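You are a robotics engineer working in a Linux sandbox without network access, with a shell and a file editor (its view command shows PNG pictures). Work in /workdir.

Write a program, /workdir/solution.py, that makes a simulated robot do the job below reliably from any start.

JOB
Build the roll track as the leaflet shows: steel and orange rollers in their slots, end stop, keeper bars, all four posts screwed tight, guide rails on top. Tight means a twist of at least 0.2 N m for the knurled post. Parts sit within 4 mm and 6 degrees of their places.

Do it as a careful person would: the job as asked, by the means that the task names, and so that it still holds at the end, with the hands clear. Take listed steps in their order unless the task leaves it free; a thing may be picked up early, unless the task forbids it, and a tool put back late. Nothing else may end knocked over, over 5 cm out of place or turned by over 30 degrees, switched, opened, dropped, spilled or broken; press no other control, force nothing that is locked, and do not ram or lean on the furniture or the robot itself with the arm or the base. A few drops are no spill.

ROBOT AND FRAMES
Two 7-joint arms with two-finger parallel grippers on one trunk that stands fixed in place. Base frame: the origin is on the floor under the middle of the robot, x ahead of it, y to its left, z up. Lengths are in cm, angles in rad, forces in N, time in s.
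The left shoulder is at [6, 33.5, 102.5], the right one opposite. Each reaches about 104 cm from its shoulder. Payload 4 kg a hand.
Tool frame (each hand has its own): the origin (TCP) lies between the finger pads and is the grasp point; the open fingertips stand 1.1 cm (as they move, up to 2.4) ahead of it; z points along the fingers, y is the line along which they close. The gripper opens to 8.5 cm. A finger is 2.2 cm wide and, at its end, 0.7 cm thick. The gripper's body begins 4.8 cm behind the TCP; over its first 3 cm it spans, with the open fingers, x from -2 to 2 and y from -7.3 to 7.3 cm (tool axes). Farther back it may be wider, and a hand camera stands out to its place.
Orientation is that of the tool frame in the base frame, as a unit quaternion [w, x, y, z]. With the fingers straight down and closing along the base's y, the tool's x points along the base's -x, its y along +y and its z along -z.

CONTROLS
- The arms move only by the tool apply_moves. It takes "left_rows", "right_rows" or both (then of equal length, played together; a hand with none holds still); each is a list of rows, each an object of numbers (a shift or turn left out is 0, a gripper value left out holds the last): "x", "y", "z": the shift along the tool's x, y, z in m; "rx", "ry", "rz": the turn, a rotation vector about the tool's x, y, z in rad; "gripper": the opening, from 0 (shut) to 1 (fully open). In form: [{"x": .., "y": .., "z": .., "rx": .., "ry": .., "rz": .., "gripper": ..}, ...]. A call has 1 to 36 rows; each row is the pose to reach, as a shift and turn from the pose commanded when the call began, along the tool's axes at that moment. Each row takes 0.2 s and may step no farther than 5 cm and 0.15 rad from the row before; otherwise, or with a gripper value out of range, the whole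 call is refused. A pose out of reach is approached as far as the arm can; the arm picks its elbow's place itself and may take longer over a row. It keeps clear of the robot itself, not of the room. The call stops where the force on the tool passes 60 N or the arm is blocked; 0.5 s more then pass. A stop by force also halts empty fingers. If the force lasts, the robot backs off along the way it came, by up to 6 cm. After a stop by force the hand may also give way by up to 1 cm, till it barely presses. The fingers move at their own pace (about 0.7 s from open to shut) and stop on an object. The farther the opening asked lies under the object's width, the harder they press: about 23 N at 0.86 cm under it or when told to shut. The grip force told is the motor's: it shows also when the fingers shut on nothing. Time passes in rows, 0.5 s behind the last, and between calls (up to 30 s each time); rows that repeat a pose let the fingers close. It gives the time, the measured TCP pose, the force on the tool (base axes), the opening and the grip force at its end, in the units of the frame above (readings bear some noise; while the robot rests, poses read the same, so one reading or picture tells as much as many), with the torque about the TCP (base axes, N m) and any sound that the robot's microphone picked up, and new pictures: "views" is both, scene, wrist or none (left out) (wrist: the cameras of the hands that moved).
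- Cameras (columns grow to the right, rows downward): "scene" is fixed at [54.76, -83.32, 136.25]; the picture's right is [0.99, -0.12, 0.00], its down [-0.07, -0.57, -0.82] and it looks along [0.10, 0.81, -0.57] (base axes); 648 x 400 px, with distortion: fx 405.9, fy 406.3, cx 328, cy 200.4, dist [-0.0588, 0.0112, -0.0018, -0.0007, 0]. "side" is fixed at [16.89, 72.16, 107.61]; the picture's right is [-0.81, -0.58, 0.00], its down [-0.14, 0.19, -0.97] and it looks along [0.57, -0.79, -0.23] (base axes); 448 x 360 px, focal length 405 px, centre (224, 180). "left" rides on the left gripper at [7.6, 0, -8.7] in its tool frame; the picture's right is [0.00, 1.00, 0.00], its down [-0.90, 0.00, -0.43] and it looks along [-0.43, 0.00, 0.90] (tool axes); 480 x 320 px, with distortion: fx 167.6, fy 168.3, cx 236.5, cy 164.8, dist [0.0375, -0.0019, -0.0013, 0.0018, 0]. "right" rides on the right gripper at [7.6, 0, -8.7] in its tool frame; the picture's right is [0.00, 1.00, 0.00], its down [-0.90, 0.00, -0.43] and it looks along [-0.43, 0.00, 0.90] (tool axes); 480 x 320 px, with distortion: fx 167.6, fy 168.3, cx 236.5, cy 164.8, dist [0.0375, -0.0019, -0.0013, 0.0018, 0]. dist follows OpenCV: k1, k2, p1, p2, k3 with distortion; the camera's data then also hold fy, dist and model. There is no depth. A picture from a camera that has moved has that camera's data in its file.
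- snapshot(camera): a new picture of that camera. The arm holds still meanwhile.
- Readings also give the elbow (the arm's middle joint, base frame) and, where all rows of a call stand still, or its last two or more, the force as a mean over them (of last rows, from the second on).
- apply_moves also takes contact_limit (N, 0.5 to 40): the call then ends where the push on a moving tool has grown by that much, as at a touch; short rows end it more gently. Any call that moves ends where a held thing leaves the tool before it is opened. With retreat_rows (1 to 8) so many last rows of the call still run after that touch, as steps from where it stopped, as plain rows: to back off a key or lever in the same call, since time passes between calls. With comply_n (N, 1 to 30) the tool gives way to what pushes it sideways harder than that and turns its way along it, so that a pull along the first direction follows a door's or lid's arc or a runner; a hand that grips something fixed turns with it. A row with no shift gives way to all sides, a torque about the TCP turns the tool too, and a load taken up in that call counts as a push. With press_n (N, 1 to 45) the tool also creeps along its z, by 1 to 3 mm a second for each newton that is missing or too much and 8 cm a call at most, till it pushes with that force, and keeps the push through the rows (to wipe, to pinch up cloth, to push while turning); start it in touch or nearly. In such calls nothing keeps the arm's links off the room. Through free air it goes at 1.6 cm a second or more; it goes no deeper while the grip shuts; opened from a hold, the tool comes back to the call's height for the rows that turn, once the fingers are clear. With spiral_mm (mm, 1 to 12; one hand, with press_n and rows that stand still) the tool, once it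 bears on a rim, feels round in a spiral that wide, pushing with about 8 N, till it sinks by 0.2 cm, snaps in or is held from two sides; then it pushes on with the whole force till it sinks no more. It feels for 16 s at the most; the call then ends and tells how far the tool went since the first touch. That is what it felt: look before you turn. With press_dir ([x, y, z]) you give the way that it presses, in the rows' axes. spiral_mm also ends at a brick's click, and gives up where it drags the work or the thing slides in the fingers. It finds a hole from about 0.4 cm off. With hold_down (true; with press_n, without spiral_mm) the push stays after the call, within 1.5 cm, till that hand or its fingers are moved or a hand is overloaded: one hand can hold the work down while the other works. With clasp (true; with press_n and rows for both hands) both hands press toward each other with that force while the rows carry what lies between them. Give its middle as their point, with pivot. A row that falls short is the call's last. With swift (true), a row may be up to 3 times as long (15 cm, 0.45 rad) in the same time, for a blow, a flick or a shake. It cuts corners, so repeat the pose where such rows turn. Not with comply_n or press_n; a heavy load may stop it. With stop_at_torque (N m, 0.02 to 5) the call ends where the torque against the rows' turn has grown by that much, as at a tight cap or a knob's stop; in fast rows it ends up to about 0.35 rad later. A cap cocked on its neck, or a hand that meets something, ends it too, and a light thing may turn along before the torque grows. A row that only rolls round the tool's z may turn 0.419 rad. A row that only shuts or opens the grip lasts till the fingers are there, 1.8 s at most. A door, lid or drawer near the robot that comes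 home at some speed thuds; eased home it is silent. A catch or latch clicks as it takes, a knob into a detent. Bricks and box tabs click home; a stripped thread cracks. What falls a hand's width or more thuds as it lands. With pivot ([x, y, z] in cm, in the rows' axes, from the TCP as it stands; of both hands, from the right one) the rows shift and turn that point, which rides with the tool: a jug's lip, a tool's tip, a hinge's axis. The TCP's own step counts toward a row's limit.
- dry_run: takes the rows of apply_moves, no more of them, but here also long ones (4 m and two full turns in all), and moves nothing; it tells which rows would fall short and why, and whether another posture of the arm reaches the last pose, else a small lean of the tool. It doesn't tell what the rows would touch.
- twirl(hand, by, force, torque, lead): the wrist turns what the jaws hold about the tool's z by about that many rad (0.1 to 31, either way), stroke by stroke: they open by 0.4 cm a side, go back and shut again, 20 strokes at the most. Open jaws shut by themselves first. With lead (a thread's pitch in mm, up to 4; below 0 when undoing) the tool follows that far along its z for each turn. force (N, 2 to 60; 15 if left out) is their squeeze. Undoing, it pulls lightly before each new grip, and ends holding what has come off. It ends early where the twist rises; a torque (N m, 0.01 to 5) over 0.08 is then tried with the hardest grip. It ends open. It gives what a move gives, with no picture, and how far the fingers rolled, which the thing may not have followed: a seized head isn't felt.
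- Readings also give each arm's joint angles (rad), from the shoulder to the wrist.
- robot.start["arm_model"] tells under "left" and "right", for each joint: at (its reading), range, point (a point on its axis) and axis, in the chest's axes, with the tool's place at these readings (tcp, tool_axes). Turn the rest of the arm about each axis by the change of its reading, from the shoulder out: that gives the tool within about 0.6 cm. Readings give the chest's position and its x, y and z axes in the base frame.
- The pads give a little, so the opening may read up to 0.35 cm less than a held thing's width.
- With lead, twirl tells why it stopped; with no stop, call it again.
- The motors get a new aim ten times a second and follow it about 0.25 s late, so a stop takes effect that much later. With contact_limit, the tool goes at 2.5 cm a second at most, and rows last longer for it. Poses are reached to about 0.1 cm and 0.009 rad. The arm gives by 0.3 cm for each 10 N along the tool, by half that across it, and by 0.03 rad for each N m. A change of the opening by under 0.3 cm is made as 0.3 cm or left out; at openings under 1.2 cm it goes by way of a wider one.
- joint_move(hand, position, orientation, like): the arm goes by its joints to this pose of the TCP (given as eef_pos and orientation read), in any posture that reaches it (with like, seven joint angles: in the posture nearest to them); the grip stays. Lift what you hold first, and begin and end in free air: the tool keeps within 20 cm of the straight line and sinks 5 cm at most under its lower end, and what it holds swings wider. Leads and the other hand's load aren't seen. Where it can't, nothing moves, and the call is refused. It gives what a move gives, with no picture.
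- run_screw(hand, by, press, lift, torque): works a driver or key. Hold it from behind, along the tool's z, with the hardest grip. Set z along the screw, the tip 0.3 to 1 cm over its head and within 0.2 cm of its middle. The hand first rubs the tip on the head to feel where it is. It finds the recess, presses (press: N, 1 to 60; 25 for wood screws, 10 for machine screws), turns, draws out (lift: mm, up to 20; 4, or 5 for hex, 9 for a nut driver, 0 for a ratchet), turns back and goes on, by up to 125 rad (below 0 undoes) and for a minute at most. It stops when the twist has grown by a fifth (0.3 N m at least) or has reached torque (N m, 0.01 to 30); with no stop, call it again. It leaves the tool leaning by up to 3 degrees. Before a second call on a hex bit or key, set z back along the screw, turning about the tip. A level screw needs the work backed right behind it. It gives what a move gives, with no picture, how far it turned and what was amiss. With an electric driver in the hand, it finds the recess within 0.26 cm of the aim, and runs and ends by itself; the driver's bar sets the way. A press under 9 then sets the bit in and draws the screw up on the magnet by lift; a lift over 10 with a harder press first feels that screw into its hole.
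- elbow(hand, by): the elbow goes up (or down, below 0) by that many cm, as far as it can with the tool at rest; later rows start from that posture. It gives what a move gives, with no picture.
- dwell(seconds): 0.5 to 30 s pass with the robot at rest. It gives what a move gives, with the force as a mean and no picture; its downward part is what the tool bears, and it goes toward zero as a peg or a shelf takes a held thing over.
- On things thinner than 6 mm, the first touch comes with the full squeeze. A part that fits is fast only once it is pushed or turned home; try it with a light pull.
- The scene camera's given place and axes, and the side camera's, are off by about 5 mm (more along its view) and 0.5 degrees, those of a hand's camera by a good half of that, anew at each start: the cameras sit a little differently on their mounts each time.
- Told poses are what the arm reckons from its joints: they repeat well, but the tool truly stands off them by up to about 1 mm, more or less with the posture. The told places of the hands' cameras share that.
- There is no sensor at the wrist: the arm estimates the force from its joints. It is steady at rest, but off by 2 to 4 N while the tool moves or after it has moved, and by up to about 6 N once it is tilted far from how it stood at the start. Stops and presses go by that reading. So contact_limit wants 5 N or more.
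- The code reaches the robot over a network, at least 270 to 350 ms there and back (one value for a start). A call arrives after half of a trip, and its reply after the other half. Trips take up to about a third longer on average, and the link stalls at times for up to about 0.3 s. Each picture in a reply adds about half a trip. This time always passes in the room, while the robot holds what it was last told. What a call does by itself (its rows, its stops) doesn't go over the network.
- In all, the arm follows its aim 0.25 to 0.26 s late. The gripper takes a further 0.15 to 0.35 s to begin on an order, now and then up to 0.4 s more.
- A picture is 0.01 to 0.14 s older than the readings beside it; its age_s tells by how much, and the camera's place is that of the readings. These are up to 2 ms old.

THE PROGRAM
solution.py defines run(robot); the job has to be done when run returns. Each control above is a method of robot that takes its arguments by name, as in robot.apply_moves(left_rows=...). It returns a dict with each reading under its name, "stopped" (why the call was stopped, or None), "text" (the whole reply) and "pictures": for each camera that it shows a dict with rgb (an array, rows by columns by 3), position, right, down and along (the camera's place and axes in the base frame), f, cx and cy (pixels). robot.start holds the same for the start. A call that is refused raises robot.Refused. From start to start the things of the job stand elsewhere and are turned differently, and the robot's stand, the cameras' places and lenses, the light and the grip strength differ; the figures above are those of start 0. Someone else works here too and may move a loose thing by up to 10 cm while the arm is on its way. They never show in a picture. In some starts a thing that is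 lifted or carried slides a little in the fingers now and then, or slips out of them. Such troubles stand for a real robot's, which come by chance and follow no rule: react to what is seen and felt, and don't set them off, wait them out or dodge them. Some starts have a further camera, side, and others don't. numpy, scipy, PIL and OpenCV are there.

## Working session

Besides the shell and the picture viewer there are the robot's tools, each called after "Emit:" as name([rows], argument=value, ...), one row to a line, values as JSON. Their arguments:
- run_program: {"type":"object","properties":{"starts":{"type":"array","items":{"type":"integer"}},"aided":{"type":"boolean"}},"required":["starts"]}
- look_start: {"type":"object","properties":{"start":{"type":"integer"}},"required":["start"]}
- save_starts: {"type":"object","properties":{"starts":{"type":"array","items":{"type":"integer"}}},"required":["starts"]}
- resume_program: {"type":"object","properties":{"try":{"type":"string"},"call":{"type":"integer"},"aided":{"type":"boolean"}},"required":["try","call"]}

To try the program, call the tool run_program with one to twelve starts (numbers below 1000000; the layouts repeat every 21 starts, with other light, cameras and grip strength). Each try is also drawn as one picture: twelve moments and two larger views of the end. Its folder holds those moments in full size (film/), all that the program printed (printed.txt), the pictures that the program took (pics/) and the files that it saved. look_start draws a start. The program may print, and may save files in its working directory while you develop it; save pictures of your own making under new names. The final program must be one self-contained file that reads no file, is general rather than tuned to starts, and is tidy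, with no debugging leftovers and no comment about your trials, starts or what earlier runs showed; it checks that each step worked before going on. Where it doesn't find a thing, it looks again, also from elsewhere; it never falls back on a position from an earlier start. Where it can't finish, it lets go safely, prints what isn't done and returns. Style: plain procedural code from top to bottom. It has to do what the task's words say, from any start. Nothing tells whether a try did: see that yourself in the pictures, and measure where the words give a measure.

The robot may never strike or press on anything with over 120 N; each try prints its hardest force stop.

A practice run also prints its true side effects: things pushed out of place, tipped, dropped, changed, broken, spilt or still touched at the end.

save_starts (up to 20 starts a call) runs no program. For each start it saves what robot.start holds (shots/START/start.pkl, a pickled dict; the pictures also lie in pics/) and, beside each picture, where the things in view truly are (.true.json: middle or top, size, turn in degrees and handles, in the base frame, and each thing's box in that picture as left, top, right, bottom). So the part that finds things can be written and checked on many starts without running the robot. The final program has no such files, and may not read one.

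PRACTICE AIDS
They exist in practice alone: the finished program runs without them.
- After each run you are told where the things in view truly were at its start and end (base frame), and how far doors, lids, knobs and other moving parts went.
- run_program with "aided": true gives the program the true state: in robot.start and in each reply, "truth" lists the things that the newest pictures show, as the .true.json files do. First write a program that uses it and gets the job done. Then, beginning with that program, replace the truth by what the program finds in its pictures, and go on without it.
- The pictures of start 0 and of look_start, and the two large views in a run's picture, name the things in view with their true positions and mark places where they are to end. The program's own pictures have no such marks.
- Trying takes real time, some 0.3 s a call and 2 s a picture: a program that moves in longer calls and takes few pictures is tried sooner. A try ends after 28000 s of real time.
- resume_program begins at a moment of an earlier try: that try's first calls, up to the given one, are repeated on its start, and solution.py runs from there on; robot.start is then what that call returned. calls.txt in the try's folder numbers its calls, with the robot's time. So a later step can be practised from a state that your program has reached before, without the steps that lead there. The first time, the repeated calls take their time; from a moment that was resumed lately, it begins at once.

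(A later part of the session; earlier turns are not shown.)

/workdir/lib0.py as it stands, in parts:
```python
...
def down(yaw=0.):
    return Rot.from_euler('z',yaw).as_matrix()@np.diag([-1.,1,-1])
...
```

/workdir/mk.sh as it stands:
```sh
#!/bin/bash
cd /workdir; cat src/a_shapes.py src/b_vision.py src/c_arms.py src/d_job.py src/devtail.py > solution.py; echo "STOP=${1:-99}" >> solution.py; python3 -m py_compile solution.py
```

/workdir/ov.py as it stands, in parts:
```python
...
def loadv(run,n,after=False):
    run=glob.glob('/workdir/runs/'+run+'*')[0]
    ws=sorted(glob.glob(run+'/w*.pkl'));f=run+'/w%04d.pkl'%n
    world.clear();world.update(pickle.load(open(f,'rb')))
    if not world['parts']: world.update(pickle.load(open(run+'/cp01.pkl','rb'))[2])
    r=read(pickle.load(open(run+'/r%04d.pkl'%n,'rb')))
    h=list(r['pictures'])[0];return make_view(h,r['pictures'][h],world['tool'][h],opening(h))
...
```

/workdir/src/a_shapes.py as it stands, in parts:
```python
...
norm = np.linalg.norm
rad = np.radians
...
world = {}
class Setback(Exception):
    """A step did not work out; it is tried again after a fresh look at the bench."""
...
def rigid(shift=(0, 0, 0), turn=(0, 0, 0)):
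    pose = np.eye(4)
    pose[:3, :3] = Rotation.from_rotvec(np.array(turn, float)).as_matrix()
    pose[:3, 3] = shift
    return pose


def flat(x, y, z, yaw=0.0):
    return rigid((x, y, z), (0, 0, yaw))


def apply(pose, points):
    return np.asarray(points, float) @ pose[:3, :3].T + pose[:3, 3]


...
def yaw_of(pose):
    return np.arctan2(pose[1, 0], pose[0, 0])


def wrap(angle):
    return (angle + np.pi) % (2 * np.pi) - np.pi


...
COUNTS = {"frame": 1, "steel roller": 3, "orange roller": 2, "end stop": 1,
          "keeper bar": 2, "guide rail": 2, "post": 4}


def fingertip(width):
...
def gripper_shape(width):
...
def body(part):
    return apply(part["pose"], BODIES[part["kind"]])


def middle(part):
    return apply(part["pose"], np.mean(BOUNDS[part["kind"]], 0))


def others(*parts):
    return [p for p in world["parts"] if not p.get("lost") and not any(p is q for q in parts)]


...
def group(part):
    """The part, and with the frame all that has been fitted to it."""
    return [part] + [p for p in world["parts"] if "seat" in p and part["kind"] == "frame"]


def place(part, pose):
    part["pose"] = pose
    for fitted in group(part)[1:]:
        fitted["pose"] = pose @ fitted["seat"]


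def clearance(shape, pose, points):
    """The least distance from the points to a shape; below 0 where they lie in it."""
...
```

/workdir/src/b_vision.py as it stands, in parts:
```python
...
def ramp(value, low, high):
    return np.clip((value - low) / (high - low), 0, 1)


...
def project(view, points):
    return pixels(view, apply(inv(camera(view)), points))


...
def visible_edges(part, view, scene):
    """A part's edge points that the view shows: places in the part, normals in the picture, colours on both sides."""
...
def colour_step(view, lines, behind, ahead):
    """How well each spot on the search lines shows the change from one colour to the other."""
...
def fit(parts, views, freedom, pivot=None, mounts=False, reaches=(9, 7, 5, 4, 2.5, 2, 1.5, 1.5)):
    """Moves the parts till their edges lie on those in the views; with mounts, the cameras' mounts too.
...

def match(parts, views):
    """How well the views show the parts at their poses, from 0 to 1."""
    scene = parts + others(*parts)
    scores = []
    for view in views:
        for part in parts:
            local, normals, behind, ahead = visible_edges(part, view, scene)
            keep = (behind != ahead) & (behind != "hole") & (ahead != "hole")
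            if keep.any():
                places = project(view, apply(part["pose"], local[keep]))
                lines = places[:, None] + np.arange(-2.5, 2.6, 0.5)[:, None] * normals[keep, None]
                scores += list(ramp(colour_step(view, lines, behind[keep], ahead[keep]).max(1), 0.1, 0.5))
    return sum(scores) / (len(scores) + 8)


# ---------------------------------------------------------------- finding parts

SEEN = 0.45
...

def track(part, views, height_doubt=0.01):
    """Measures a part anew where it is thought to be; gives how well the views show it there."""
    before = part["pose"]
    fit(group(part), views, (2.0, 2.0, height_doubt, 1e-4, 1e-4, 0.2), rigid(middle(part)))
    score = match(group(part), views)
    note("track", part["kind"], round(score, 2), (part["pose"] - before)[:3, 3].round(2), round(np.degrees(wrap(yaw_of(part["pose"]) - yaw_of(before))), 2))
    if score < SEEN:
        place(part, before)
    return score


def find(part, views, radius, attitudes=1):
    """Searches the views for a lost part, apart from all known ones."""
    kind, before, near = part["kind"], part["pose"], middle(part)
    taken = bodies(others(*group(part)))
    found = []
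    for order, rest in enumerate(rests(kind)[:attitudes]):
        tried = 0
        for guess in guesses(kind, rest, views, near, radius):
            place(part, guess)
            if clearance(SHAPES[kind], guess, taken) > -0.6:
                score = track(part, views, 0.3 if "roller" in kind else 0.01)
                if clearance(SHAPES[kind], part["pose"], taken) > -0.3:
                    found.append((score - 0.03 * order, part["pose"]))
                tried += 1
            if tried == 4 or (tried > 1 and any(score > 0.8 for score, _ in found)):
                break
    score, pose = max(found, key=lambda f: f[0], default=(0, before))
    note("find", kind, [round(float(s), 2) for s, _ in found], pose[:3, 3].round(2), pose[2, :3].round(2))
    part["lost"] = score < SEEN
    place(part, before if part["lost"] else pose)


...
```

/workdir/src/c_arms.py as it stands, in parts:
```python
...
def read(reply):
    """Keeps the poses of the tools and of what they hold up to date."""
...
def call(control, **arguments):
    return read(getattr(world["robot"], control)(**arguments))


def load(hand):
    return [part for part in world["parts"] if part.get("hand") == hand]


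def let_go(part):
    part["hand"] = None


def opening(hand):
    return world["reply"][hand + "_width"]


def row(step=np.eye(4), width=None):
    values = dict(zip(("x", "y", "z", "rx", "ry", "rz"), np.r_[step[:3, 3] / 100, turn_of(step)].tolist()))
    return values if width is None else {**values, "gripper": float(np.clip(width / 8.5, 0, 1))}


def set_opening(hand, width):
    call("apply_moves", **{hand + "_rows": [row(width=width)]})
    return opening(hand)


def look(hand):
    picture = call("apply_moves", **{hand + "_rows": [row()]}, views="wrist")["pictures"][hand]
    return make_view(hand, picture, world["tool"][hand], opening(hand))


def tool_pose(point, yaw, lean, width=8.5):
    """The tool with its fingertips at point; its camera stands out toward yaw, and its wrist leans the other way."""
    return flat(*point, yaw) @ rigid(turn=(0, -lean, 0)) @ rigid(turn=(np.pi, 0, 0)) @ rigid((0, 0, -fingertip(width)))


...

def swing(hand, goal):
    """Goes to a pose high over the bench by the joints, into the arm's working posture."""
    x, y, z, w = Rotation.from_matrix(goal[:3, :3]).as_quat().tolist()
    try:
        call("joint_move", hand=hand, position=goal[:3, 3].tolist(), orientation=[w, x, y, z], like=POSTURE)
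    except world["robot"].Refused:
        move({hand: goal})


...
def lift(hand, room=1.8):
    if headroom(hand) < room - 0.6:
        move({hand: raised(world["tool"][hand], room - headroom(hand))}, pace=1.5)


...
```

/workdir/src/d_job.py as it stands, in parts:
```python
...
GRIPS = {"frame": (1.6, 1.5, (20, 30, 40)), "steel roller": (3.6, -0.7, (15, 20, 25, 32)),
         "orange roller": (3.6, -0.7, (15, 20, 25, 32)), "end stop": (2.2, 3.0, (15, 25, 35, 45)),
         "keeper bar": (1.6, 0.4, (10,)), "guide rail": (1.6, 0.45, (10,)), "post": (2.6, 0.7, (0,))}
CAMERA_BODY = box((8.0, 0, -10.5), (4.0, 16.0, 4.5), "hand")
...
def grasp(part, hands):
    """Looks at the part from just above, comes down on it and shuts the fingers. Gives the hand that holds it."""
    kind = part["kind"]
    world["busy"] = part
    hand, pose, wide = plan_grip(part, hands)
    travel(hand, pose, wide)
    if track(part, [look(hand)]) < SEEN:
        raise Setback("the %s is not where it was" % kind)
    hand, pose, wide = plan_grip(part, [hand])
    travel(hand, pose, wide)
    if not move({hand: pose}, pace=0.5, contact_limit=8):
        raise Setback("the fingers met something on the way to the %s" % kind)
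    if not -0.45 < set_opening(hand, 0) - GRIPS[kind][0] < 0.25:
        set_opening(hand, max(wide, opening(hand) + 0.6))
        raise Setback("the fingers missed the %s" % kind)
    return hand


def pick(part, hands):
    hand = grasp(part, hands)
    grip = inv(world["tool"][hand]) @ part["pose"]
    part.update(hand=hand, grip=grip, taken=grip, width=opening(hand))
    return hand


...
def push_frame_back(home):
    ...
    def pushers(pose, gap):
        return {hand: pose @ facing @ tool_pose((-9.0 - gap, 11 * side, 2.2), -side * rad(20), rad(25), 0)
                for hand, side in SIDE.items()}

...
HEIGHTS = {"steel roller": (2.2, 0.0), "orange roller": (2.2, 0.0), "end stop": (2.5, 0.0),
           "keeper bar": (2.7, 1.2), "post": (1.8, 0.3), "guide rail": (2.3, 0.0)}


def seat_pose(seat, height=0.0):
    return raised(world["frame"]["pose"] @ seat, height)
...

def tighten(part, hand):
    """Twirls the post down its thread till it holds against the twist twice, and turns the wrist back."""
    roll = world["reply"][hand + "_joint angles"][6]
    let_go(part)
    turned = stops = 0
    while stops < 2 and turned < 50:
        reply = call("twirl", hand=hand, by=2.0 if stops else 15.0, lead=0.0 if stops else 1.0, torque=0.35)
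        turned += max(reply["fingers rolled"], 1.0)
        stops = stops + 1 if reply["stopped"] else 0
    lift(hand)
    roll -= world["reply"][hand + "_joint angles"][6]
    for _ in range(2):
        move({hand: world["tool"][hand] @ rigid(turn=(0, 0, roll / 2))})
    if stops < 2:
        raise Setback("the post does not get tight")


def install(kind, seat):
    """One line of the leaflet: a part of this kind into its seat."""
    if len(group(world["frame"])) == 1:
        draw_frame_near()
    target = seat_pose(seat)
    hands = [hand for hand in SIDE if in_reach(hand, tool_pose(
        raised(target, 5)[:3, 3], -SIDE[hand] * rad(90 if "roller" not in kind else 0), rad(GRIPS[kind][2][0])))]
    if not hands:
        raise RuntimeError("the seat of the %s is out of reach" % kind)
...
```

View /workdir/pics/a.png

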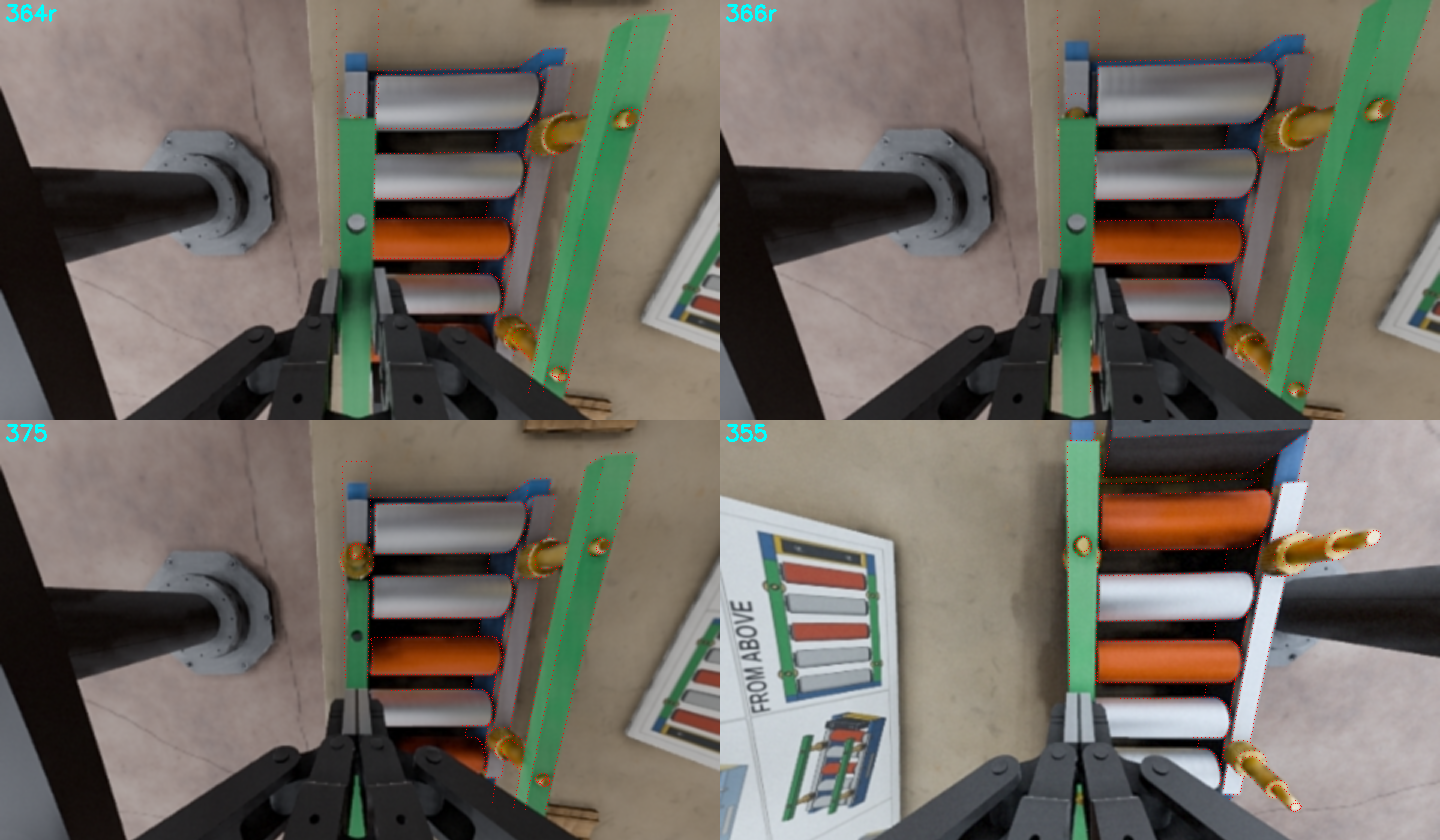

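```bash
cd /workdir && sed -n 70,112p runs/012_start5/log.txt | cut -c1-200; python3 ov.py 012_start5 17 21 23 25 31 358
```

```text
== step 1 near after call 14
plan guide rail right 0.79 3.2 [ 55.75 -16.47  76.81] 94
 #15 48s apply_moves  l n9 [47.82, 42.07, 98.93] F[1.1, 1.9, 1.8] w8.51 
 #16 52s apply_moves  r n18 [55.71, -16.51, 85.25] F[-0.6, 0.4, 0.4] w3.23 
 #17 53s apply_moves {'views': 'wrist'} r n1 [55.71, -16.52, 85.26] F[-0.5, 0.4, 0.2] w3.23 
track guide rail 0.95 [ 0.   -0.01  0.  ] 0.03
plan guide rail right 0.78 3.2 [ 55.75 -16.48  76.82] 94
 #18 55s apply_moves  r n2 [55.82, -16.49, 85.36] F[0.2, 0.9, -0.2] w3.23 
 #19 59s apply_moves {'contact_limit': 8} r n18 [55.76, -16.44, 77.65] F[-0.7, -1.1, 2.0] w3.23 stopped in row 18 (right hand): the force on the tool changed by as much as was asked; the commanded pos
   TEXT stopped in row 18 (right hand): the force on the tool changed by as much as was asked; the commanded pose now lies on the row's line, as far along as the tool got
SETBACK the fingers met something on the way to the guide rail
 #20 61s apply_moves  r n6 [55.67, -16.48, 85.36] F[-0.1, 0.8, -1.9] w3.23 
 #21 66s apply_moves  r n18 [43.63, -16.17, 94.91] F[0.1, -0.3, 0.3] w8.48 
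 #22 66s apply_moves {'views': 'wrist'} r n1 [43.64, -16.16, 94.89] F[0.1, -0.1, 0.3] w8.48 
 #23 71s apply_moves  r n17 [55.72, -28.28, 94.93] F[-0.5, 0.5, 0.3] w8.48 
 #24 72s apply_moves {'views': 'wrist'} r n1 [55.72, -28.29, 94.94] F[-0.4, 0.5, 0.3] w8.48 
track frame 0.95 [ 0.02 -0.03 -0.  ] 0.12
track steel roller 0.83 [0.04 0.01 0.  ] -0.38
track steel roller 0.71 [0.05 0.   0.  ] -0.1
track end stop 0.86 [ 0.01 -0.02 -0.  ] 0.13
track keeper bar 0.97 [-0.   -0.06 -0.  ] 0.11
track guide rail 0.74 [-2.32 -0.97 -0.  ] 1.25
track post 0.9 [ 0.02 -0.02 -0.  ] 0.08
track post 0.86 [ 0.03 -0.03 -0.  ] -0.05
plan guide rail right 2.99 3.2 [ 53.44 -17.45  76.81] 95
 #25 75s apply_moves  r n6 [53.46, -17.49, 85.23] F[-0.7, 0.4, 0.7] w3.23 
 #26 76s apply_moves {'views': 'wrist'} r n1 [53.5, -17.49, 85.26] F[-0.7, 0.5, 0.9] w3.23 
track guide rail 0.73 [0.01 0.04 0.  ] 0.02
plan guide rail right 2.99 3.2 [ 53.44 -17.41  76.82] 95
 #27 78s apply_moves  r n2 [53.45, -17.38, 85.4] F[-1.1, 1.7, 0.4] w3.23 
 #28 82s apply_moves {'contact_limit': 8} r n18 [53.39, -17.4, 76.81] F[-0.3, 0.1, 0.4] w3.23 
 #29 83s apply_moves  r n1 [53.39, -17.43, 76.84] F[-0.1, 0.4, 1.2] w1.60 
 #30 86s apply_moves  r n6 [53.41, -17.36, 85.38] F[-0.2, 1.0, -0.4] w1.60 
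 #31 91s apply_moves  r n19 [65.36, -60.98, 85.45] F[0.0, 0.9, 1.3] w1.60 
 #32 92s apply_moves {'views': 'wrist'} r n1 [65.4, -60.98, 85.42] F[-0.4, 1.4, 0.5] w1.60 
loose guide rail 0.57 0.63 [-0.84  0.1  -0.01] [ 0.03  0.18 -0.18]
grip guide rail 0.55 0.63 [0.03 0.11 0.01]
 #33 96s apply_moves {'contact_limit': 6} r n18 [65.58, -60.84, 76.84] F[0.0, 0.4, 1.3] w1.60 
 #34 98s apply_moves  r n1 [65.58, -60.85, 76.83] F[-1.0, 1.7, 0.1] w2.80 
 #35 100s apply_moves  r n6 [65.59, -60.9, 85.34] F[0.5, -0.4, 0.2] w2.80 
plan keeper bar right 0.46 3.2 [ 60.33 -17.11  76.76] 87
 #36 104s apply_moves  r n18 [60.23, -17.03, 85.54] F[-0.7, 0.3, -0.2] w3.20 
 #37 106s apply_moves {'views': 'wrist'} r n1 [60.24, -17.06, 85.57] F[-0.6, 0.3, -0.3] w3.20 Traceback (most recent call last):
  File "/workdir/ov.py", line 28, in <module>
    v=loadv(sys.argv[1],int(a.rstrip('rn')))
  File "/workdir/ov.py", line 8, in loadv
    world.clear();world.update(pickle.load(open(f,'rb')))
                                           ~~~~^^^^^^^^
FileNotFoundError: [Errno 2] No such file or directory: '/workdir/runs/012_start5/w0021.pkl'
```

```bash
cd /workdir && python3 ov.py 012_start5 17 24 26 32 358
```

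```text
(no output)
```

View /workdir/pics/a.png

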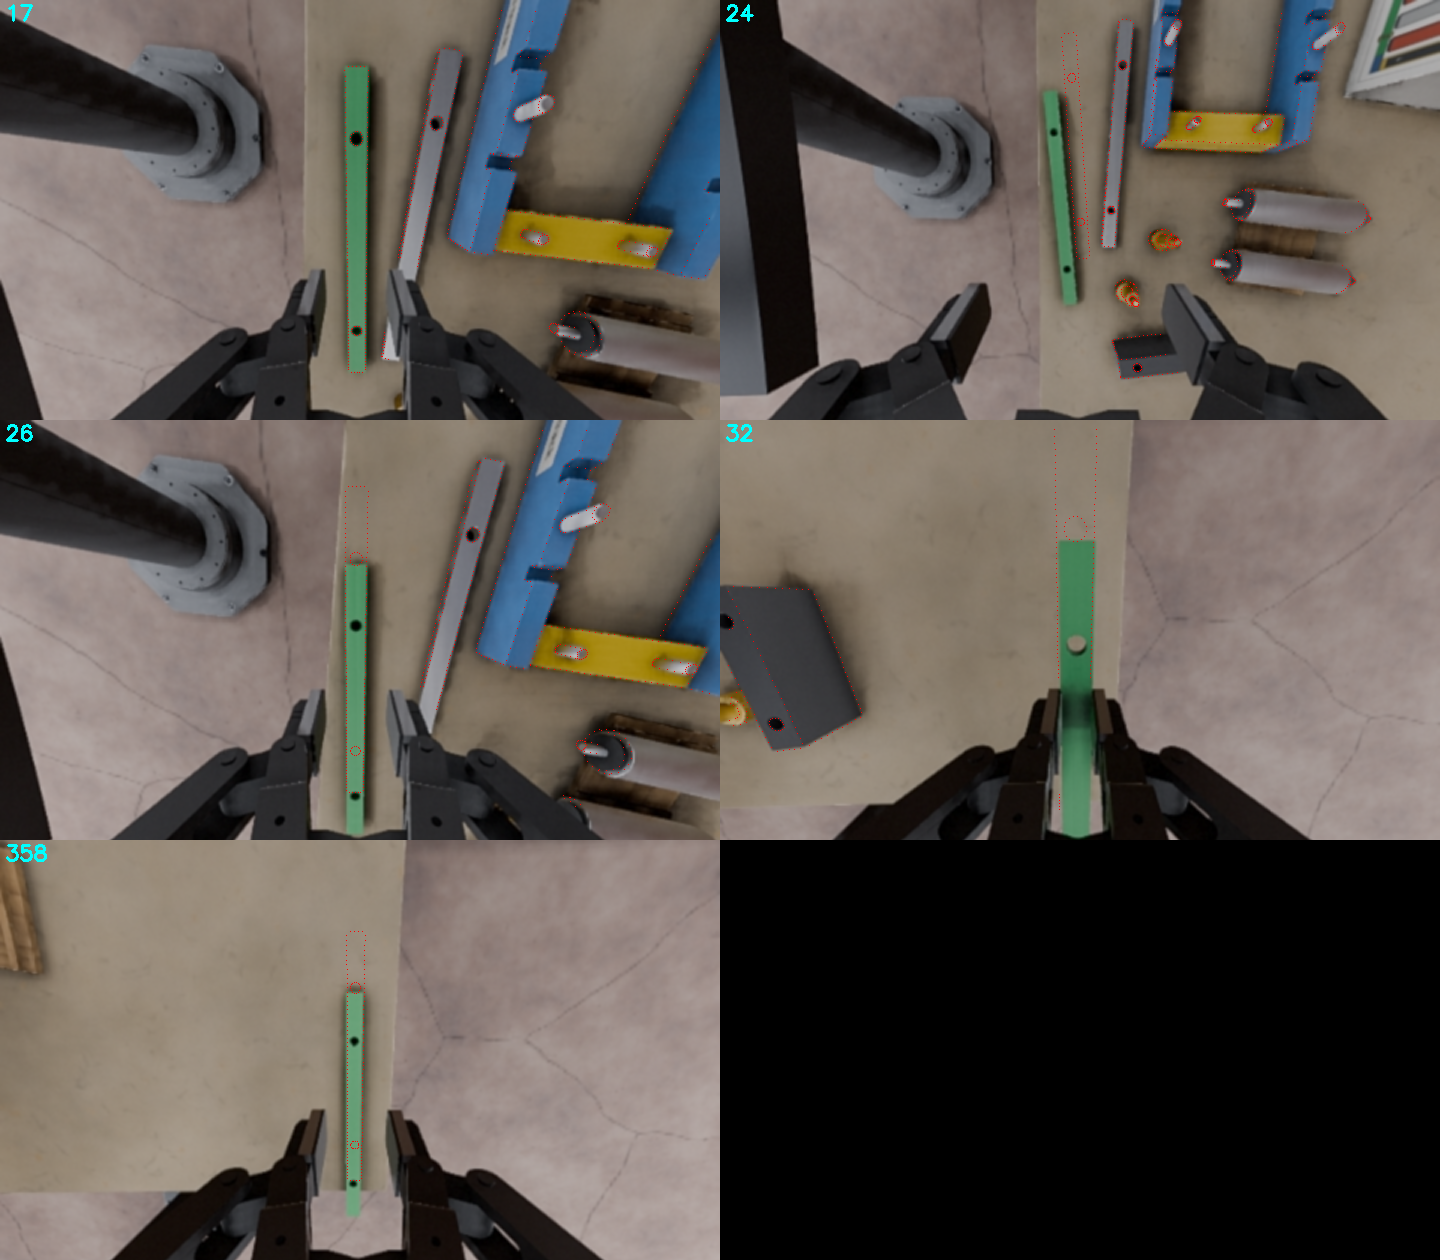

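```bash
cd /workdir && for s in 4 5 6 7; do echo "=== $s"; grep -B3 -A3 SLID runs/012_start$s/log.txt | grep -E "loose|grip |SLID|#.*views" | sed -E 's/apply_moves.*n1//; s/F\[.*//' | cut -c1-110; done; for s in 4 5 6 7; do grep -E "^loose" runs/012_start$s/log.txt; done | awk '{k=$2; if($3!~/^[0-9]/){a=$4;b=$5}else{a=$3;b=$4}; n[k]++; sa[k]+=a; sb[k]+=b; if(!(k in ma)||a<ma[k])ma[k]=a; if(!(k in mb)||b<mb[k])mb[k]=b} END{for(k in n)print k,n[k],sa[k]/n[k],ma[k],sb[k]/n[k],mb[k]}'
```

```text
=== 4
 #88 234s  [61.41, 11.58, 81.68] 
loose steel roller 0.72 0.87 [-0.03  0.02 -0.22] [ 0.01 -0.48  0.  ]
grip steel roller 0.59 0.87 [-0.04  0.01 -0.03]
SLID
 #168 400s  [61.05, -10.03, 81.59] 
loose orange roller 0.7 0.88 [ 0.01  0.03 -0.22] [-0.06 -0.64  0.01]
grip orange roller 0.58 0.83 [ 0.    0.03 -0.03]
SLID
=== 5
 #116 292s  [61.61, 6.27, 85.6] 
loose steel roller 0.69 0.8 [ 0.    0.02 -0.33] [-0.04 -0.73  0.29]
grip steel roller 0.51 0.78 [-0.01  0.01 -0.04]
SLID
 #118 296s  [61.41, 6.22, 81.3] 
loose steel roller 0.68 0.9 [-0.    0.06 -0.33] [-0.06 -0.41  0.31]
grip steel roller 0.53 0.9 [-0.02  0.04 -0.03]
SLID
=== 6
 #105 280s  [61.27, 6.36, 85.71] 
loose steel roller 0.69 0.71 [ 0.01  0.03 -0.22] [ 0.01 -0.05 -0.06]
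grip steel roller 0.56 0.72 [-0.    0.04 -0.04]
SLID
 #107 284s  [61.33, 6.56, 81.52] 
loose steel roller 0.74 0.88 [ 0.03  0.07 -0.23] [ 0.02 -0.4   0.  ]
grip steel roller 0.6 0.88 [ 0.02  0.06 -0.05]
SLID
=== 7
 #146 358s  [61.38, -0.17, 81.75] 
loose orange roller 0.59 0.85 [ 0.04  0.11 -0.31] [ 0.08 -1.48 -0.12]
grip orange roller 0.49 0.86 [ 0.02  0.09 -0.01]
SLID
 #209 504s  [68.9, 0.14, 84.04] 
loose keeper bar 0.87 0.93 [ 0.04 -0.13 -0.46] [ 0.01 -0.7  -0.12]
grip keeper bar 0.7 0.94 [ 0.02 -0.13 -0.03]
SLID
end 8 0.70625 0.66 0.73 0.53
orange 16 0.643125 0.53 0.895625 0.85
guide 16 0.791875 0.54 0.861875 0.55
steel 24 0.655417 0.47 0.802083 0.68
post 22 0.518182 0.41 0.76 0.59
keeper 24 0.78125 0.61 0.84875 0.71
```

```bash
cd /workdir && cat > solution.py <<'EOF'
import numpy as np
def run(robot):
    H='left'
    def show(tag,r):
        print(tag,'%.0fs'%r['clock'],r[H+'_eef_pos'],'T',r[H+'_ft_torque'],'F',r[H+'_ft_force'],'w',r[H+'_width'],'g',r[H+'_grasp_force'],'J7',r[H+'_joint angles'][6],(r.get('stopped') or '')[:60])
    def mv(rows,**k): return robot.apply_moves(**{H+'_rows':rows},**k)
    show('start',robot.start)
    r=robot.twirl(hand=H,by=7.0,lead=1.0,torque=0.35); show('twirl %s'%r['fingers rolled'],r)
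    for k in range(7):
        r=mv([{'gripper':0.0}]); t0=r[H+'_ft_torque'][2]
        r=mv([{'rz':0.1*i} for i in range(1,11)]+[{'rz':1.0}]*3); show('stroke %d t0 %.3f'%(k,t0),r)
        t1=r[H+'_ft_torque'][2]
        r=mv([{'gripper':0.46}]); print('   open T',r[H+'_ft_torque'],'held %.3f'%(t1-r[H+'_ft_torque'][2]))
        r=mv([{'rz':-0.34},{'rz':-0.68},{'rz':-1.0}])
    for k in range(2):
        r=mv([{'gripper':0.0}]); t0=r[H+'_ft_torque'][2]
        r=mv([{'rz':0.05*i} for i in range(1,11)],stop_at_torque=0.25); show('limit %d t0 %.3f'%(k,t0),r)
        r=mv([{'gripper':0.46}]); print('   open T',r[H+'_ft_torque'])
    r=robot.twirl(hand=H,by=3.0,lead=0.0,torque=0.25,force=40); show('twirl %s'%r['fingers rolled'],r)
    r=robot.twirl(hand=H,by=3.0,lead=0.0,torque=0.25); show('twirl %s'%r['fingers rolled'],r)
EOF
```

```text
(no output)
```

Emit:
resume_program(try="012_start6", call=244)

```text
start 6: the program ran to its end; ended at 805 s after 37 calls; force stops 0; side effects: none; picture: runs/013_start6/film.png
truly, at the start (base frame, cm): track frame middle [74.6, 0.2, 77.3], turned -77.0 degrees; steel roller middle [76.0, 22.2, 76.4], turned -88.0 degrees; steel roller middle [77.1, -30.9, 76.4], turned -100.0 degrees; rubber brake roller middle [75.7, 36.2, 76.4], turned -88.0 degrees; steel roller middle [78.4, -24.0, 76.4], turned -100.0 degrees; rubber brake roller middle [75.9, 29.2, 76.4], turned -88.0 degrees; end stop middle [68.5, -38.9, 76.5], turned -82.0 degrees; keeper bar middle [60.7, 14.5, 74.4], turned -91.0 degrees; guide rail middle [55.5, 15.7, 74.6], turned -85.0 degrees; keeper bar middle [60.2, -16.1, 74.4], turned -87.0 degrees; guide rail middle [54.1, -11.9, 74.6], turned -90.0 degrees; knurled post middle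 [64.2, 37.0, 77.0], turned -109.0 degrees; knurled post middle [55.0, -33.5, 77.0], turned -72.0 degrees; knurled post middle [61.3, 30.5, 77.0], turned -99.0 degrees; knurled post middle [60.4, -32.6, 77.0], turned -92.0 degrees; long roller rack middle [75.9, 29.3, 74.5], turned -88.0 degrees
truly, at the end (base frame, cm): track frame middle [62.0, -0.3, 77.3], turned -90.0 degrees; steel roller middle [62.1, 11.9, 78.0], turned -90.0 degrees; steel roller middle [61.9, -4.3, 78.0], turned -90.0 degrees; rubber brake roller middle [61.9, -9.7, 78.0], turned -90.0 degrees; steel roller middle [62.1, 6.5, 78.0], turned -90.0 degrees; rubber brake roller middle [62.0, 1.1, 78.0], turned -91.0 degrees; end stop middle [61.9, -14.1, 79.5], turned -90.0 degrees; keeper bar middle [69.1, 1.1, 78.9], turned -90.0 degrees; guide rail middle [66.0, 61.1, 74.6], turned 0.0 degrees; keeper bar middle [54.8, 1.2, 78.9], turned -90.0 degrees; guide rail middle [66.2, -57.0, 74.6], turned -180.0 degrees; knurled post middle [64.2, 37.0, 77.0], turned -109.0 degrees; knurled post middle [55.0, -33.5, 77.0], turned -72.0 degrees; knurled post middle [69.1, 9.2, 82.4], turned -158.0 degrees; knurled post middle [60.4, -32.6, 77.0], turned -92.0 degrees; long roller rack middle [75.9, 28.9, 74.5], turned -89.0 degrees
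start 640s [69.09, 9.18, 82.71] T [0.23, 0.11, -0.05] F [1.8, -1.5, -0.3] w 3.92 g 0.1 J7 2.621 
twirl 6.999 682s [69.11, 9.17, 82.59] T [0.51, 0.23, 0.02] F [1.6, -2.6, -0.2] w 3.92 g 0.0 J7 0.356 
stroke 0 t0 0.000 688s [69.09, 9.16, 82.57] T [0.32, -0.07, -0.1] F [-0.2, -1.4, -1.0] w 2.59 g 26.2 J7 1.274 
   open T [0.41, 0.08, -0.09] held -0.010
stroke 1 t0 0.040 696s [69.11, 9.2, 82.57] T [0.31, 0.29, -0.03] F [3.0, -1.8, -0.4] w 2.59 g 26.4 J7 1.473 
   open T [0.1, 0.01, 0.03] held -0.060
stroke 2 t0 -0.100 704s [69.1, 9.15, 82.54] T [0.11, -0.36, 0.09] F [-1.5, -0.5, -0.8] w 2.59 g 27.1 J7 1.676 
   open T [0.15, -0.25, 0.07] held 0.020
stroke 3 t0 -0.010 712s [69.11, 9.16, 82.56] T [0.02, 0.36, -0.03] F [2.3, -0.3, -2.4] w 2.55 g 26.8 J7 1.682 
   open T [0.12, 0.15, -0.01] held -0.020
stroke 4 t0 -0.100 720s [69.12, 9.17, 82.58] T [0.59, 0.1, 0.26] F [0.7, -4.1, -0.3] w 2.59 g 27.1 J7 1.689 
   open T [0.61, 0.06, 0.06] held 0.200
stroke 5 t0 -0.080 729s [69.11, 9.15, 82.59] T [0.33, 0.07, 0.13] F [2.0, -2.4, 0.5] w 2.59 g 26.7 J7 1.702 
   open T [0.41, 0.25, 0.02] held 0.110
stroke 6 t0 -0.200 738s [69.12, 9.19, 82.59] T [0.2, -0.05, 0.08] F [1.3, -1.2, -1.7] w 2.59 g 26.7 J7 1.707 
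   open T [0.28, 0.15, -0.05] held 0.130
limit 0 t0 0.110 746s [69.1, 9.17, 82.58] T [0.08, 0.04, 0.19] F [0.7, -0.4, -0.9] w 2.59 g 26.9 J7 1.237 
   open T [0.05, 0.13, -0.02]
limit 1 t0 -0.070 751s [69.1, 9.18, 82.59] T [0.42, 0.02, -0.08] F [0.9, -2.5, -0.9] w 2.59 g 26.5 J7 1.274 stopped in row 2 (left hand): the torque grew by the amount 
   open T [0.41, 0.07, 0.11]
twirl 3.002 792s [69.11, 9.14, 82.56] T [0.5, 0.34, -0.05] F [2.2, -2.4, -0.3] w 3.92 g 0.0 J7 2.005 
twirl 0.035 804s [69.07, 9.14, 82.56] T [-0.02, 0.02, -0.03] F [0.1, 0.6, 0.1] w 3.99 g 0.1 J7 2.173 the twist at the wrist rose to the torque asked for
```

```bash
cd /workdir && python3 - <<'EOF'
import re
p='src/b_vision.py'; s=open(p).read()
old=s[s.index('def match(parts, views):'):s.index('# ---------------------------------------------------------------- finding parts')]
new='''def support(parts, views):
    """For the parts' visible edge points: how well the views show each, and its weight, which favours the ends."""
    scene = parts + others(*parts)
    shown, weights = [], []
    for view, part in product(views, parts):
        local, normals, behind, ahead = visible_edges(part, view, scene)
        keep = (behind != ahead) & (behind != "hole") & (ahead != "hole")
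        if keep.any():
            places = project(view, apply(part["pose"], local[keep]))
            lines = places[:, None] + np.arange(-2.5, 2.6, 0.5)[:, None] * normals[keep, None]
            shown += list(ramp(colour_step(view, lines, behind[keep], ahead[keep]).max(1), 0.1, 0.5))
            along = project(view, apply(part["pose"], local[keep] + (0.01, 0, 0))) - places
            across = ((along * normals[keep]).sum(1) / (norm(along, axis=1) + 1e-9)) ** 2
            weights += list(1 + across * (6 if part["kind"] in BARS else 0))
    return np.array(shown), np.array(weights)


def match(parts, views):
    """How well the views show the parts at their poses, from 0 to 1."""
    shown, weights = support(parts, views)
    return shown @ weights / (weights.sum() + 8)


def slide_along(part, views):
    """Moves a part along its length to where the views show the most of it."""
    start = part["pose"]
    poses = [start @ rigid((shift, 0, 0)) for shift in np.arange(-9, 9.1, 0.3)]
    merits = []
    for pose in poses:
        place(part, pose)
        shown, weights = support([part], views)
        merits.append((shown - 0.5) @ weights)
    place(part, poses[np.argmax(merits)])


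'''
s=s.replace(old,new)
old=s[s.index('def track(part'):s.index('def find(part')]
new='''def settle(part, views, height_doubt=0.01):
    """Fits a part in the level plane; gives how well the views then show it."""
    fit(group(part), views, (2.0, 2.0, height_doubt, 1e-4, 1e-4, 0.2), rigid(middle(part)))
    return match(group(part), views)


def track(part, views):
    """Measures a part anew about where it is thought to be; gives how well the views show it."""
    before = part["pose"]
    score, pose = settle(part, views), part["pose"]
    if score < 0.85 and part["kind"] != "post":
        slide_along(part, views)
        other = settle(part, views)
        note("along", round(score, 2), round(other, 2), (part["pose"] - pose)[:3, 3].round(2))
        if other > score + 0.08:
            score, pose = other, part["pose"]
    note("track", part["kind"], round(score, 2), (pose - before)[:3, 3].round(2), round(np.degrees(wrap(yaw_of(pose) - yaw_of(before))), 2))
    place(part, before if score < SEEN else pose)
    return score


'''
s=s.replace(old,new)
s=s.replace('score = track(part, views, 0.3 if "roller" in kind else 0.01)','score = settle(part, views, 0.3 if "roller" in kind else 0.01)')
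open(p,'w').write(s)
p='src/a_shapes.py'; s=open(p).read()
s=s.replace('''          "keeper bar": 2, "guide rail": 2, "post": 4}
''','''          "keeper bar": 2, "guide rail": 2, "post": 4}
BARS = ("keeper bar", "guide rail")
''')
open(p,'w').write(s)
EOF
cat > t_along.py <<'EOF'
import sys,re,time
exec(open('/workdir/ov.py').read().split("if __name__")[0])
quiet=[]
def note(*a): quiet.append(a)
rng=np.random.default_rng(0)
from collections import defaultdict
res=defaultdict(list)
for run in sys.argv[1:]:
    L=open(glob.glob('/workdir/runs/'+run+'*')[0]+'/log.txt').read().split('\n')
    for i,l in enumerate(L[:-2]):
        if "'views'" in l and L[i+1].startswith('track') and L[i+2].startswith('plan'):
            n=int(l.split()[0][1:]); v=loadv(run,n); p=world['busy']
            if p['kind']=='post' or 'seat' in p: continue
            t=time.time();s=track(p,[v]); t=time.time()-t; p0=p['pose'].copy(); out=[]
            for d in(-7,-3,-1.2,1.2,3,7):
                place(p,p0@rigid((d,0,0))); s2=track(p,[v]); e=norm((p['pose']-p0)[:3,3]); out.append('ok' if e<.15 else ('lost' if s2<SEEN else 'BAD%.1f/%.2f'%(e,s2)))
            print(run,n,p['kind'],'%.2f'%s,'%.1fs'%t,*out)
EOF
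python3 t_along.py 012_start5 012_start7
```

```text
012_start5 17 guide rail 0.96 0.0s ok ok ok ok ok ok
012_start5 26 guide rail 0.95 0.3s ok ok ok ok ok ok
012_start5 37 keeper bar 0.97 0.0s ok ok ok ok ok ok
012_start5 49 guide rail 0.97 0.0s ok ok ok ok ok ok
012_start5 60 keeper bar 0.96 0.0s ok ok ok ok ok ok
012_start5 78 frame 0.96 0.2s ok ok ok ok ok ok
012_start5 89 steel roller 0.78 0.3s ok ok ok ok ok ok
012_start5 110 steel roller 0.84 0.3s ok ok ok ok ok ok
012_start5 130 steel roller 0.79 0.3s ok ok ok ok ok ok
012_start5 151 orange roller 0.82 0.3s ok ok ok ok ok ok
012_start5 169 orange roller 0.84 0.3s ok ok ok ok ok ok
012_start5 188 end stop 0.91 0.0s ok ok ok ok ok ok
012_start5 209 keeper bar 0.96 0.0s ok ok ok ok ok ok
012_start5 228 keeper bar 0.96 0.0s ok ok ok ok ok ok
012_start5 339 guide rail 0.96 0.0s ok ok ok ok ok ok
012_start5 358 guide rail 0.95 0.3s ok ok ok ok ok ok
012_start7 17 guide rail 0.97 0.0s ok ok ok ok ok ok
012_start7 28 keeper bar 0.97 0.0s ok ok ok ok ok ok
012_start7 40 guide rail 0.97 0.0s ok ok ok ok ok ok
012_start7 51 keeper bar 0.97 0.0s ok ok ok ok ok ok
012_start7 69 frame 0.96 0.2s ok ok ok ok ok ok
012_start7 80 steel roller 0.78 0.3s ok ok ok ok ok ok
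012_start7 101 steel roller 0.86 0.0s ok ok ok ok ok ok
012_start7 119 steel roller 0.81 0.3s ok ok ok ok ok ok
012_start7 138 orange roller 0.81 0.3s ok ok ok ok ok ok
012_start7 159 orange roller 0.79 0.3s ok ok ok ok ok ok
012_start7 180 end stop 0.91 0.0s ok ok ok ok ok ok
012_start7 201 keeper bar 0.96 0.0s ok ok ok ok ok ok
012_start7 221 keeper bar 0.96 0.0s ok ok ok ok ok ok
012_start7 326 guide rail 0.96 0.0s ok ok ok ok ok ok
012_start7 345 guide rail 0.96 0.0s ok ok ok ok ok ok
```

```bash
cd /workdir && python3 - <<'EOF'
p='src/d_job.py'; s=open(p).read()
old=s[s.index('    if not -0.45 < set_opening(hand, 0)'):s.index('def pick(part')]
new='''    aimed = part["pose"]
    gripped = -0.45 < set_opening(hand, 0) - GRIPS[kind][0] < 0.25
    if gripped and kind != "post":
        track(part, [look(hand)])
    if not gripped or norm((part["pose"] - aimed)[:3, 3]) > 1.0:
        set_opening(hand, max(wide, opening(hand) + 0.6))
        raise Setback("the fingers missed the %s" % kind)
    return hand


'''
s=s.replace(old,new)
old=s[s.index('def tighten(part'):s.index('def install(kind')]
new='''def tighten(part, hand):
    """Twirls the post down its thread till it holds against the twist, and ends with a stroke of the hardest grip."""
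    start, roll = world["tool"][hand], world["reply"][hand + "_joint angles"][6]
    let_go(part)
    turned = stops = 0
    while turned < 60 and stops < (1 if turned > THREAD else 3):
        reply = call("twirl", hand=hand, by=15.0, lead=1.0, torque=0.35)
        turned += reply["fingers rolled"]
        if opening(hand) < 3.2:
            raise Setback("the fingers lost the post")
        stops += bool(reply["stopped"])
    note("turned", turned, stops)
    roll_by(hand, roll - 1.2 - world["reply"][hand + "_joint angles"][6])
    set_opening(hand, 0)
    roll_by(hand, 1.2)
    set_opening(hand, 4.0)
    lift(hand)
    if not stops:
        raise Setback("the post does not get tight")


'''
s=s.replace(old,new)
s=s.replace('''           "keeper bar": (2.7, 1.2), "post": (1.8, 0.3), "guide rail": (2.3, 0.0)}
''','''           "keeper bar": (2.7, 1.2), "post": (1.8, 0.3), "guide rail": (2.3, 0.0)}
# A post that has turned less than this is not yet down.
THREAD = 24.0
''')
s=s.replace('''tool_pose((-9.0 - gap, 11 * side, 2.2), -side * rad(20), rad(25), 0)''','''tool_pose((-9.0 - gap, 11.5 * side, 2.2), -side * rad(10), rad(35), 0)''')
open(p,'w').write(s)
p='src/c_arms.py'; s=open(p).read()
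s=s.replace('''def swing(hand, goal):''','''def roll_by(hand, angle):
    """Rolls the tool about its z."""
    steps = np.linspace(0, angle, int(abs(angle) / 0.2) + 2)[1:]
    call("apply_moves", **{hand + "_rows": [row(rigid(turn=(0, 0, 0))) | {"rz": float(step)} for step in steps]})


def swing(hand, goal):''')
s=s.replace('''[row(rigid(turn=(0, 0, 0))) | {"rz": float(step)} for step in steps]''','''[{"rz": float(step)} for step in steps]''')
open(p,'w').write(s)
EOF
cat > t_push.py <<'EOF'
exec(open('/workdir/ov.py').read().split("if __name__")[0])
import glob
for run in('012_start5','012_start7'):
  for f in sorted(glob.glob('runs/'+run+'/r0*.pkl')):
    r=pickle.load(open(f,'rb'));n=int(f[-8:-4])
    if 245<n<330 and run[-1]=='5':
        h=list(r['pictures'])[0]; print(n,h,r[h+'_eef_pos'],r[h+'_joint angles'])
world.update(pickle.load(open('runs/012_start7/cp16.pkl','rb'))[2])
fr=world['frame'];st=fr['pose'];facing=flat(0,0,0,np.copysign(np.pi/2,st[0,1]))
for y,yaw,lean in((11,20,25),(11.5,10,35),(11.5,0,35),(11.5,10,40)):
  for side in(1,-1):
    P=st@facing@tool_pose((-9.0,y*side,2.2),-side*rad(yaw),rad(lean),0)
    print(y,yaw,lean,side,[round(clearance(gripper_shape(0)+[CAMERA_BODY],P,body(p)),2) for p in world['parts'] if p['kind'] in('frame','guide rail','keeper bar','post')])
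EOF
python3 t_push.py
```

```text
246 right [54.83, 0.44, 86.77] [0.309, 0.799, -0.394, 1.328, 0.161, 0.955, 0.894]
249 left [63.84, 31.14, 86.87] [0.182, 0.791, 0.286, 1.274, -0.223, 1.1, 0.904]
255 left [69.02, 8.63, 86.73] [0.391, 1.058, 0.086, 0.684, -0.077, 1.405, 1.251]
257 left [69.2, 8.49, 84.39] [0.387, 1.079, 0.079, 0.716, -0.08, 1.349, 1.255]
266 left [69.17, 8.84, 90.66] [0.326, 1.082, -0.188, 0.525, 0.176, 1.567, 1.244]
269 right [66.09, -26.37, 90.21] [0.035, 0.826, -0.159, 1.077, 0.12, 1.248, 0.607]
275 right [69.01, -7.55, 90.24] [0.307, 1.075, -0.307, 0.569, 0.269, 1.52, 1.194]
277 right [68.85, -7.56, 84.27] [0.3, 1.1, -0.297, 0.712, 0.281, 1.354, 1.166]
286 right [68.85, -7.59, 90.69] [0.691, 1.306, 1.721, 0.648, -1.518, 1.857, -3.06]
291 left [55.9, 34.39, 90.15] [-0.059, 0.583, -0.051, 1.543, 0.038, 1.014, 0.784]
297 left [55.04, 9.03, 90.29] [0.286, 0.702, -0.293, 1.349, 0.201, 1.117, 1.007]
299 left [54.96, 8.9, 84.43] [0.312, 0.766, -0.251, 1.424, 0.208, 0.97, 1.004]
309 left [54.99, 9.0, 90.65] [0.25, 0.716, -0.372, 1.328, 0.262, 1.154, 0.953]
312 right [62.14, -32.22, 90.28] [-0.143, 0.733, -0.295, 1.286, 0.218, 1.147, 0.62]
318 right [54.85, -7.22, 90.09] [0.227, 0.759, -0.489, 1.304, 0.358, 1.175, 0.901]
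320 right [54.74, -7.29, 84.26] [0.229, 0.82, -0.466, 1.391, 0.389, 1.021, 0.881]
11 20 25 1 [np.float64(0.07), np.float64(0.47), np.float64(13.87), np.float64(1.36), np.float64(10.15), np.float64(11.73), np.float64(17.25), np.float64(0.97), np.float64(9.53)]
11 20 25 -1 [np.float64(0.07), np.float64(0.74), np.float64(14.3), np.float64(2.11), np.float64(11.0), np.float64(18.68), np.float64(12.62), np.float64(11.97), np.float64(1.88)]
11.5 10 35 1 [np.float64(0.17), np.float64(0.89), np.float64(14.48), np.float64(3.04), np.float64(13.77), np.float64(14.23), np.float64(18.81), np.float64(1.56), np.float64(11.03)]
11.5 10 35 -1 [np.float64(0.17), np.float64(1.15), np.float64(14.47), np.float64(3.31), np.float64(14.22), np.float64(20.31), np.float64(14.78), np.float64(13.48), np.float64(2.27)]
11.5 0 35 1 [np.float64(0.24), np.float64(1.08), np.float64(14.58), np.float64(3.38), np.float64(14.38), np.float64(14.17), np.float64(17.82), np.float64(1.29), np.float64(10.74)]
11.5 0 35 -1 [np.float64(0.24), np.float64(1.12), np.float64(14.55), np.float64(3.28), np.float64(14.38), np.float64(19.43), np.float64(14.67), np.float64(13.28), np.float64(1.72)]
11.5 10 40 1 [np.float64(0.27), np.float64(1.01), np.float64(14.52), np.float64(3.53), np.float64(14.99), np.float64(14.27), np.float64(19.98), np.float64(1.73), np.float64(11.51)]
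11.5 10 40 -1 [np.float64(0.27), np.float64(1.25), np.float64(14.52), np.float64(3.79), np.float64(15.43), np.float64(21.42), np.float64(14.82), np.float64(13.91), np.float64(2.63)]
```

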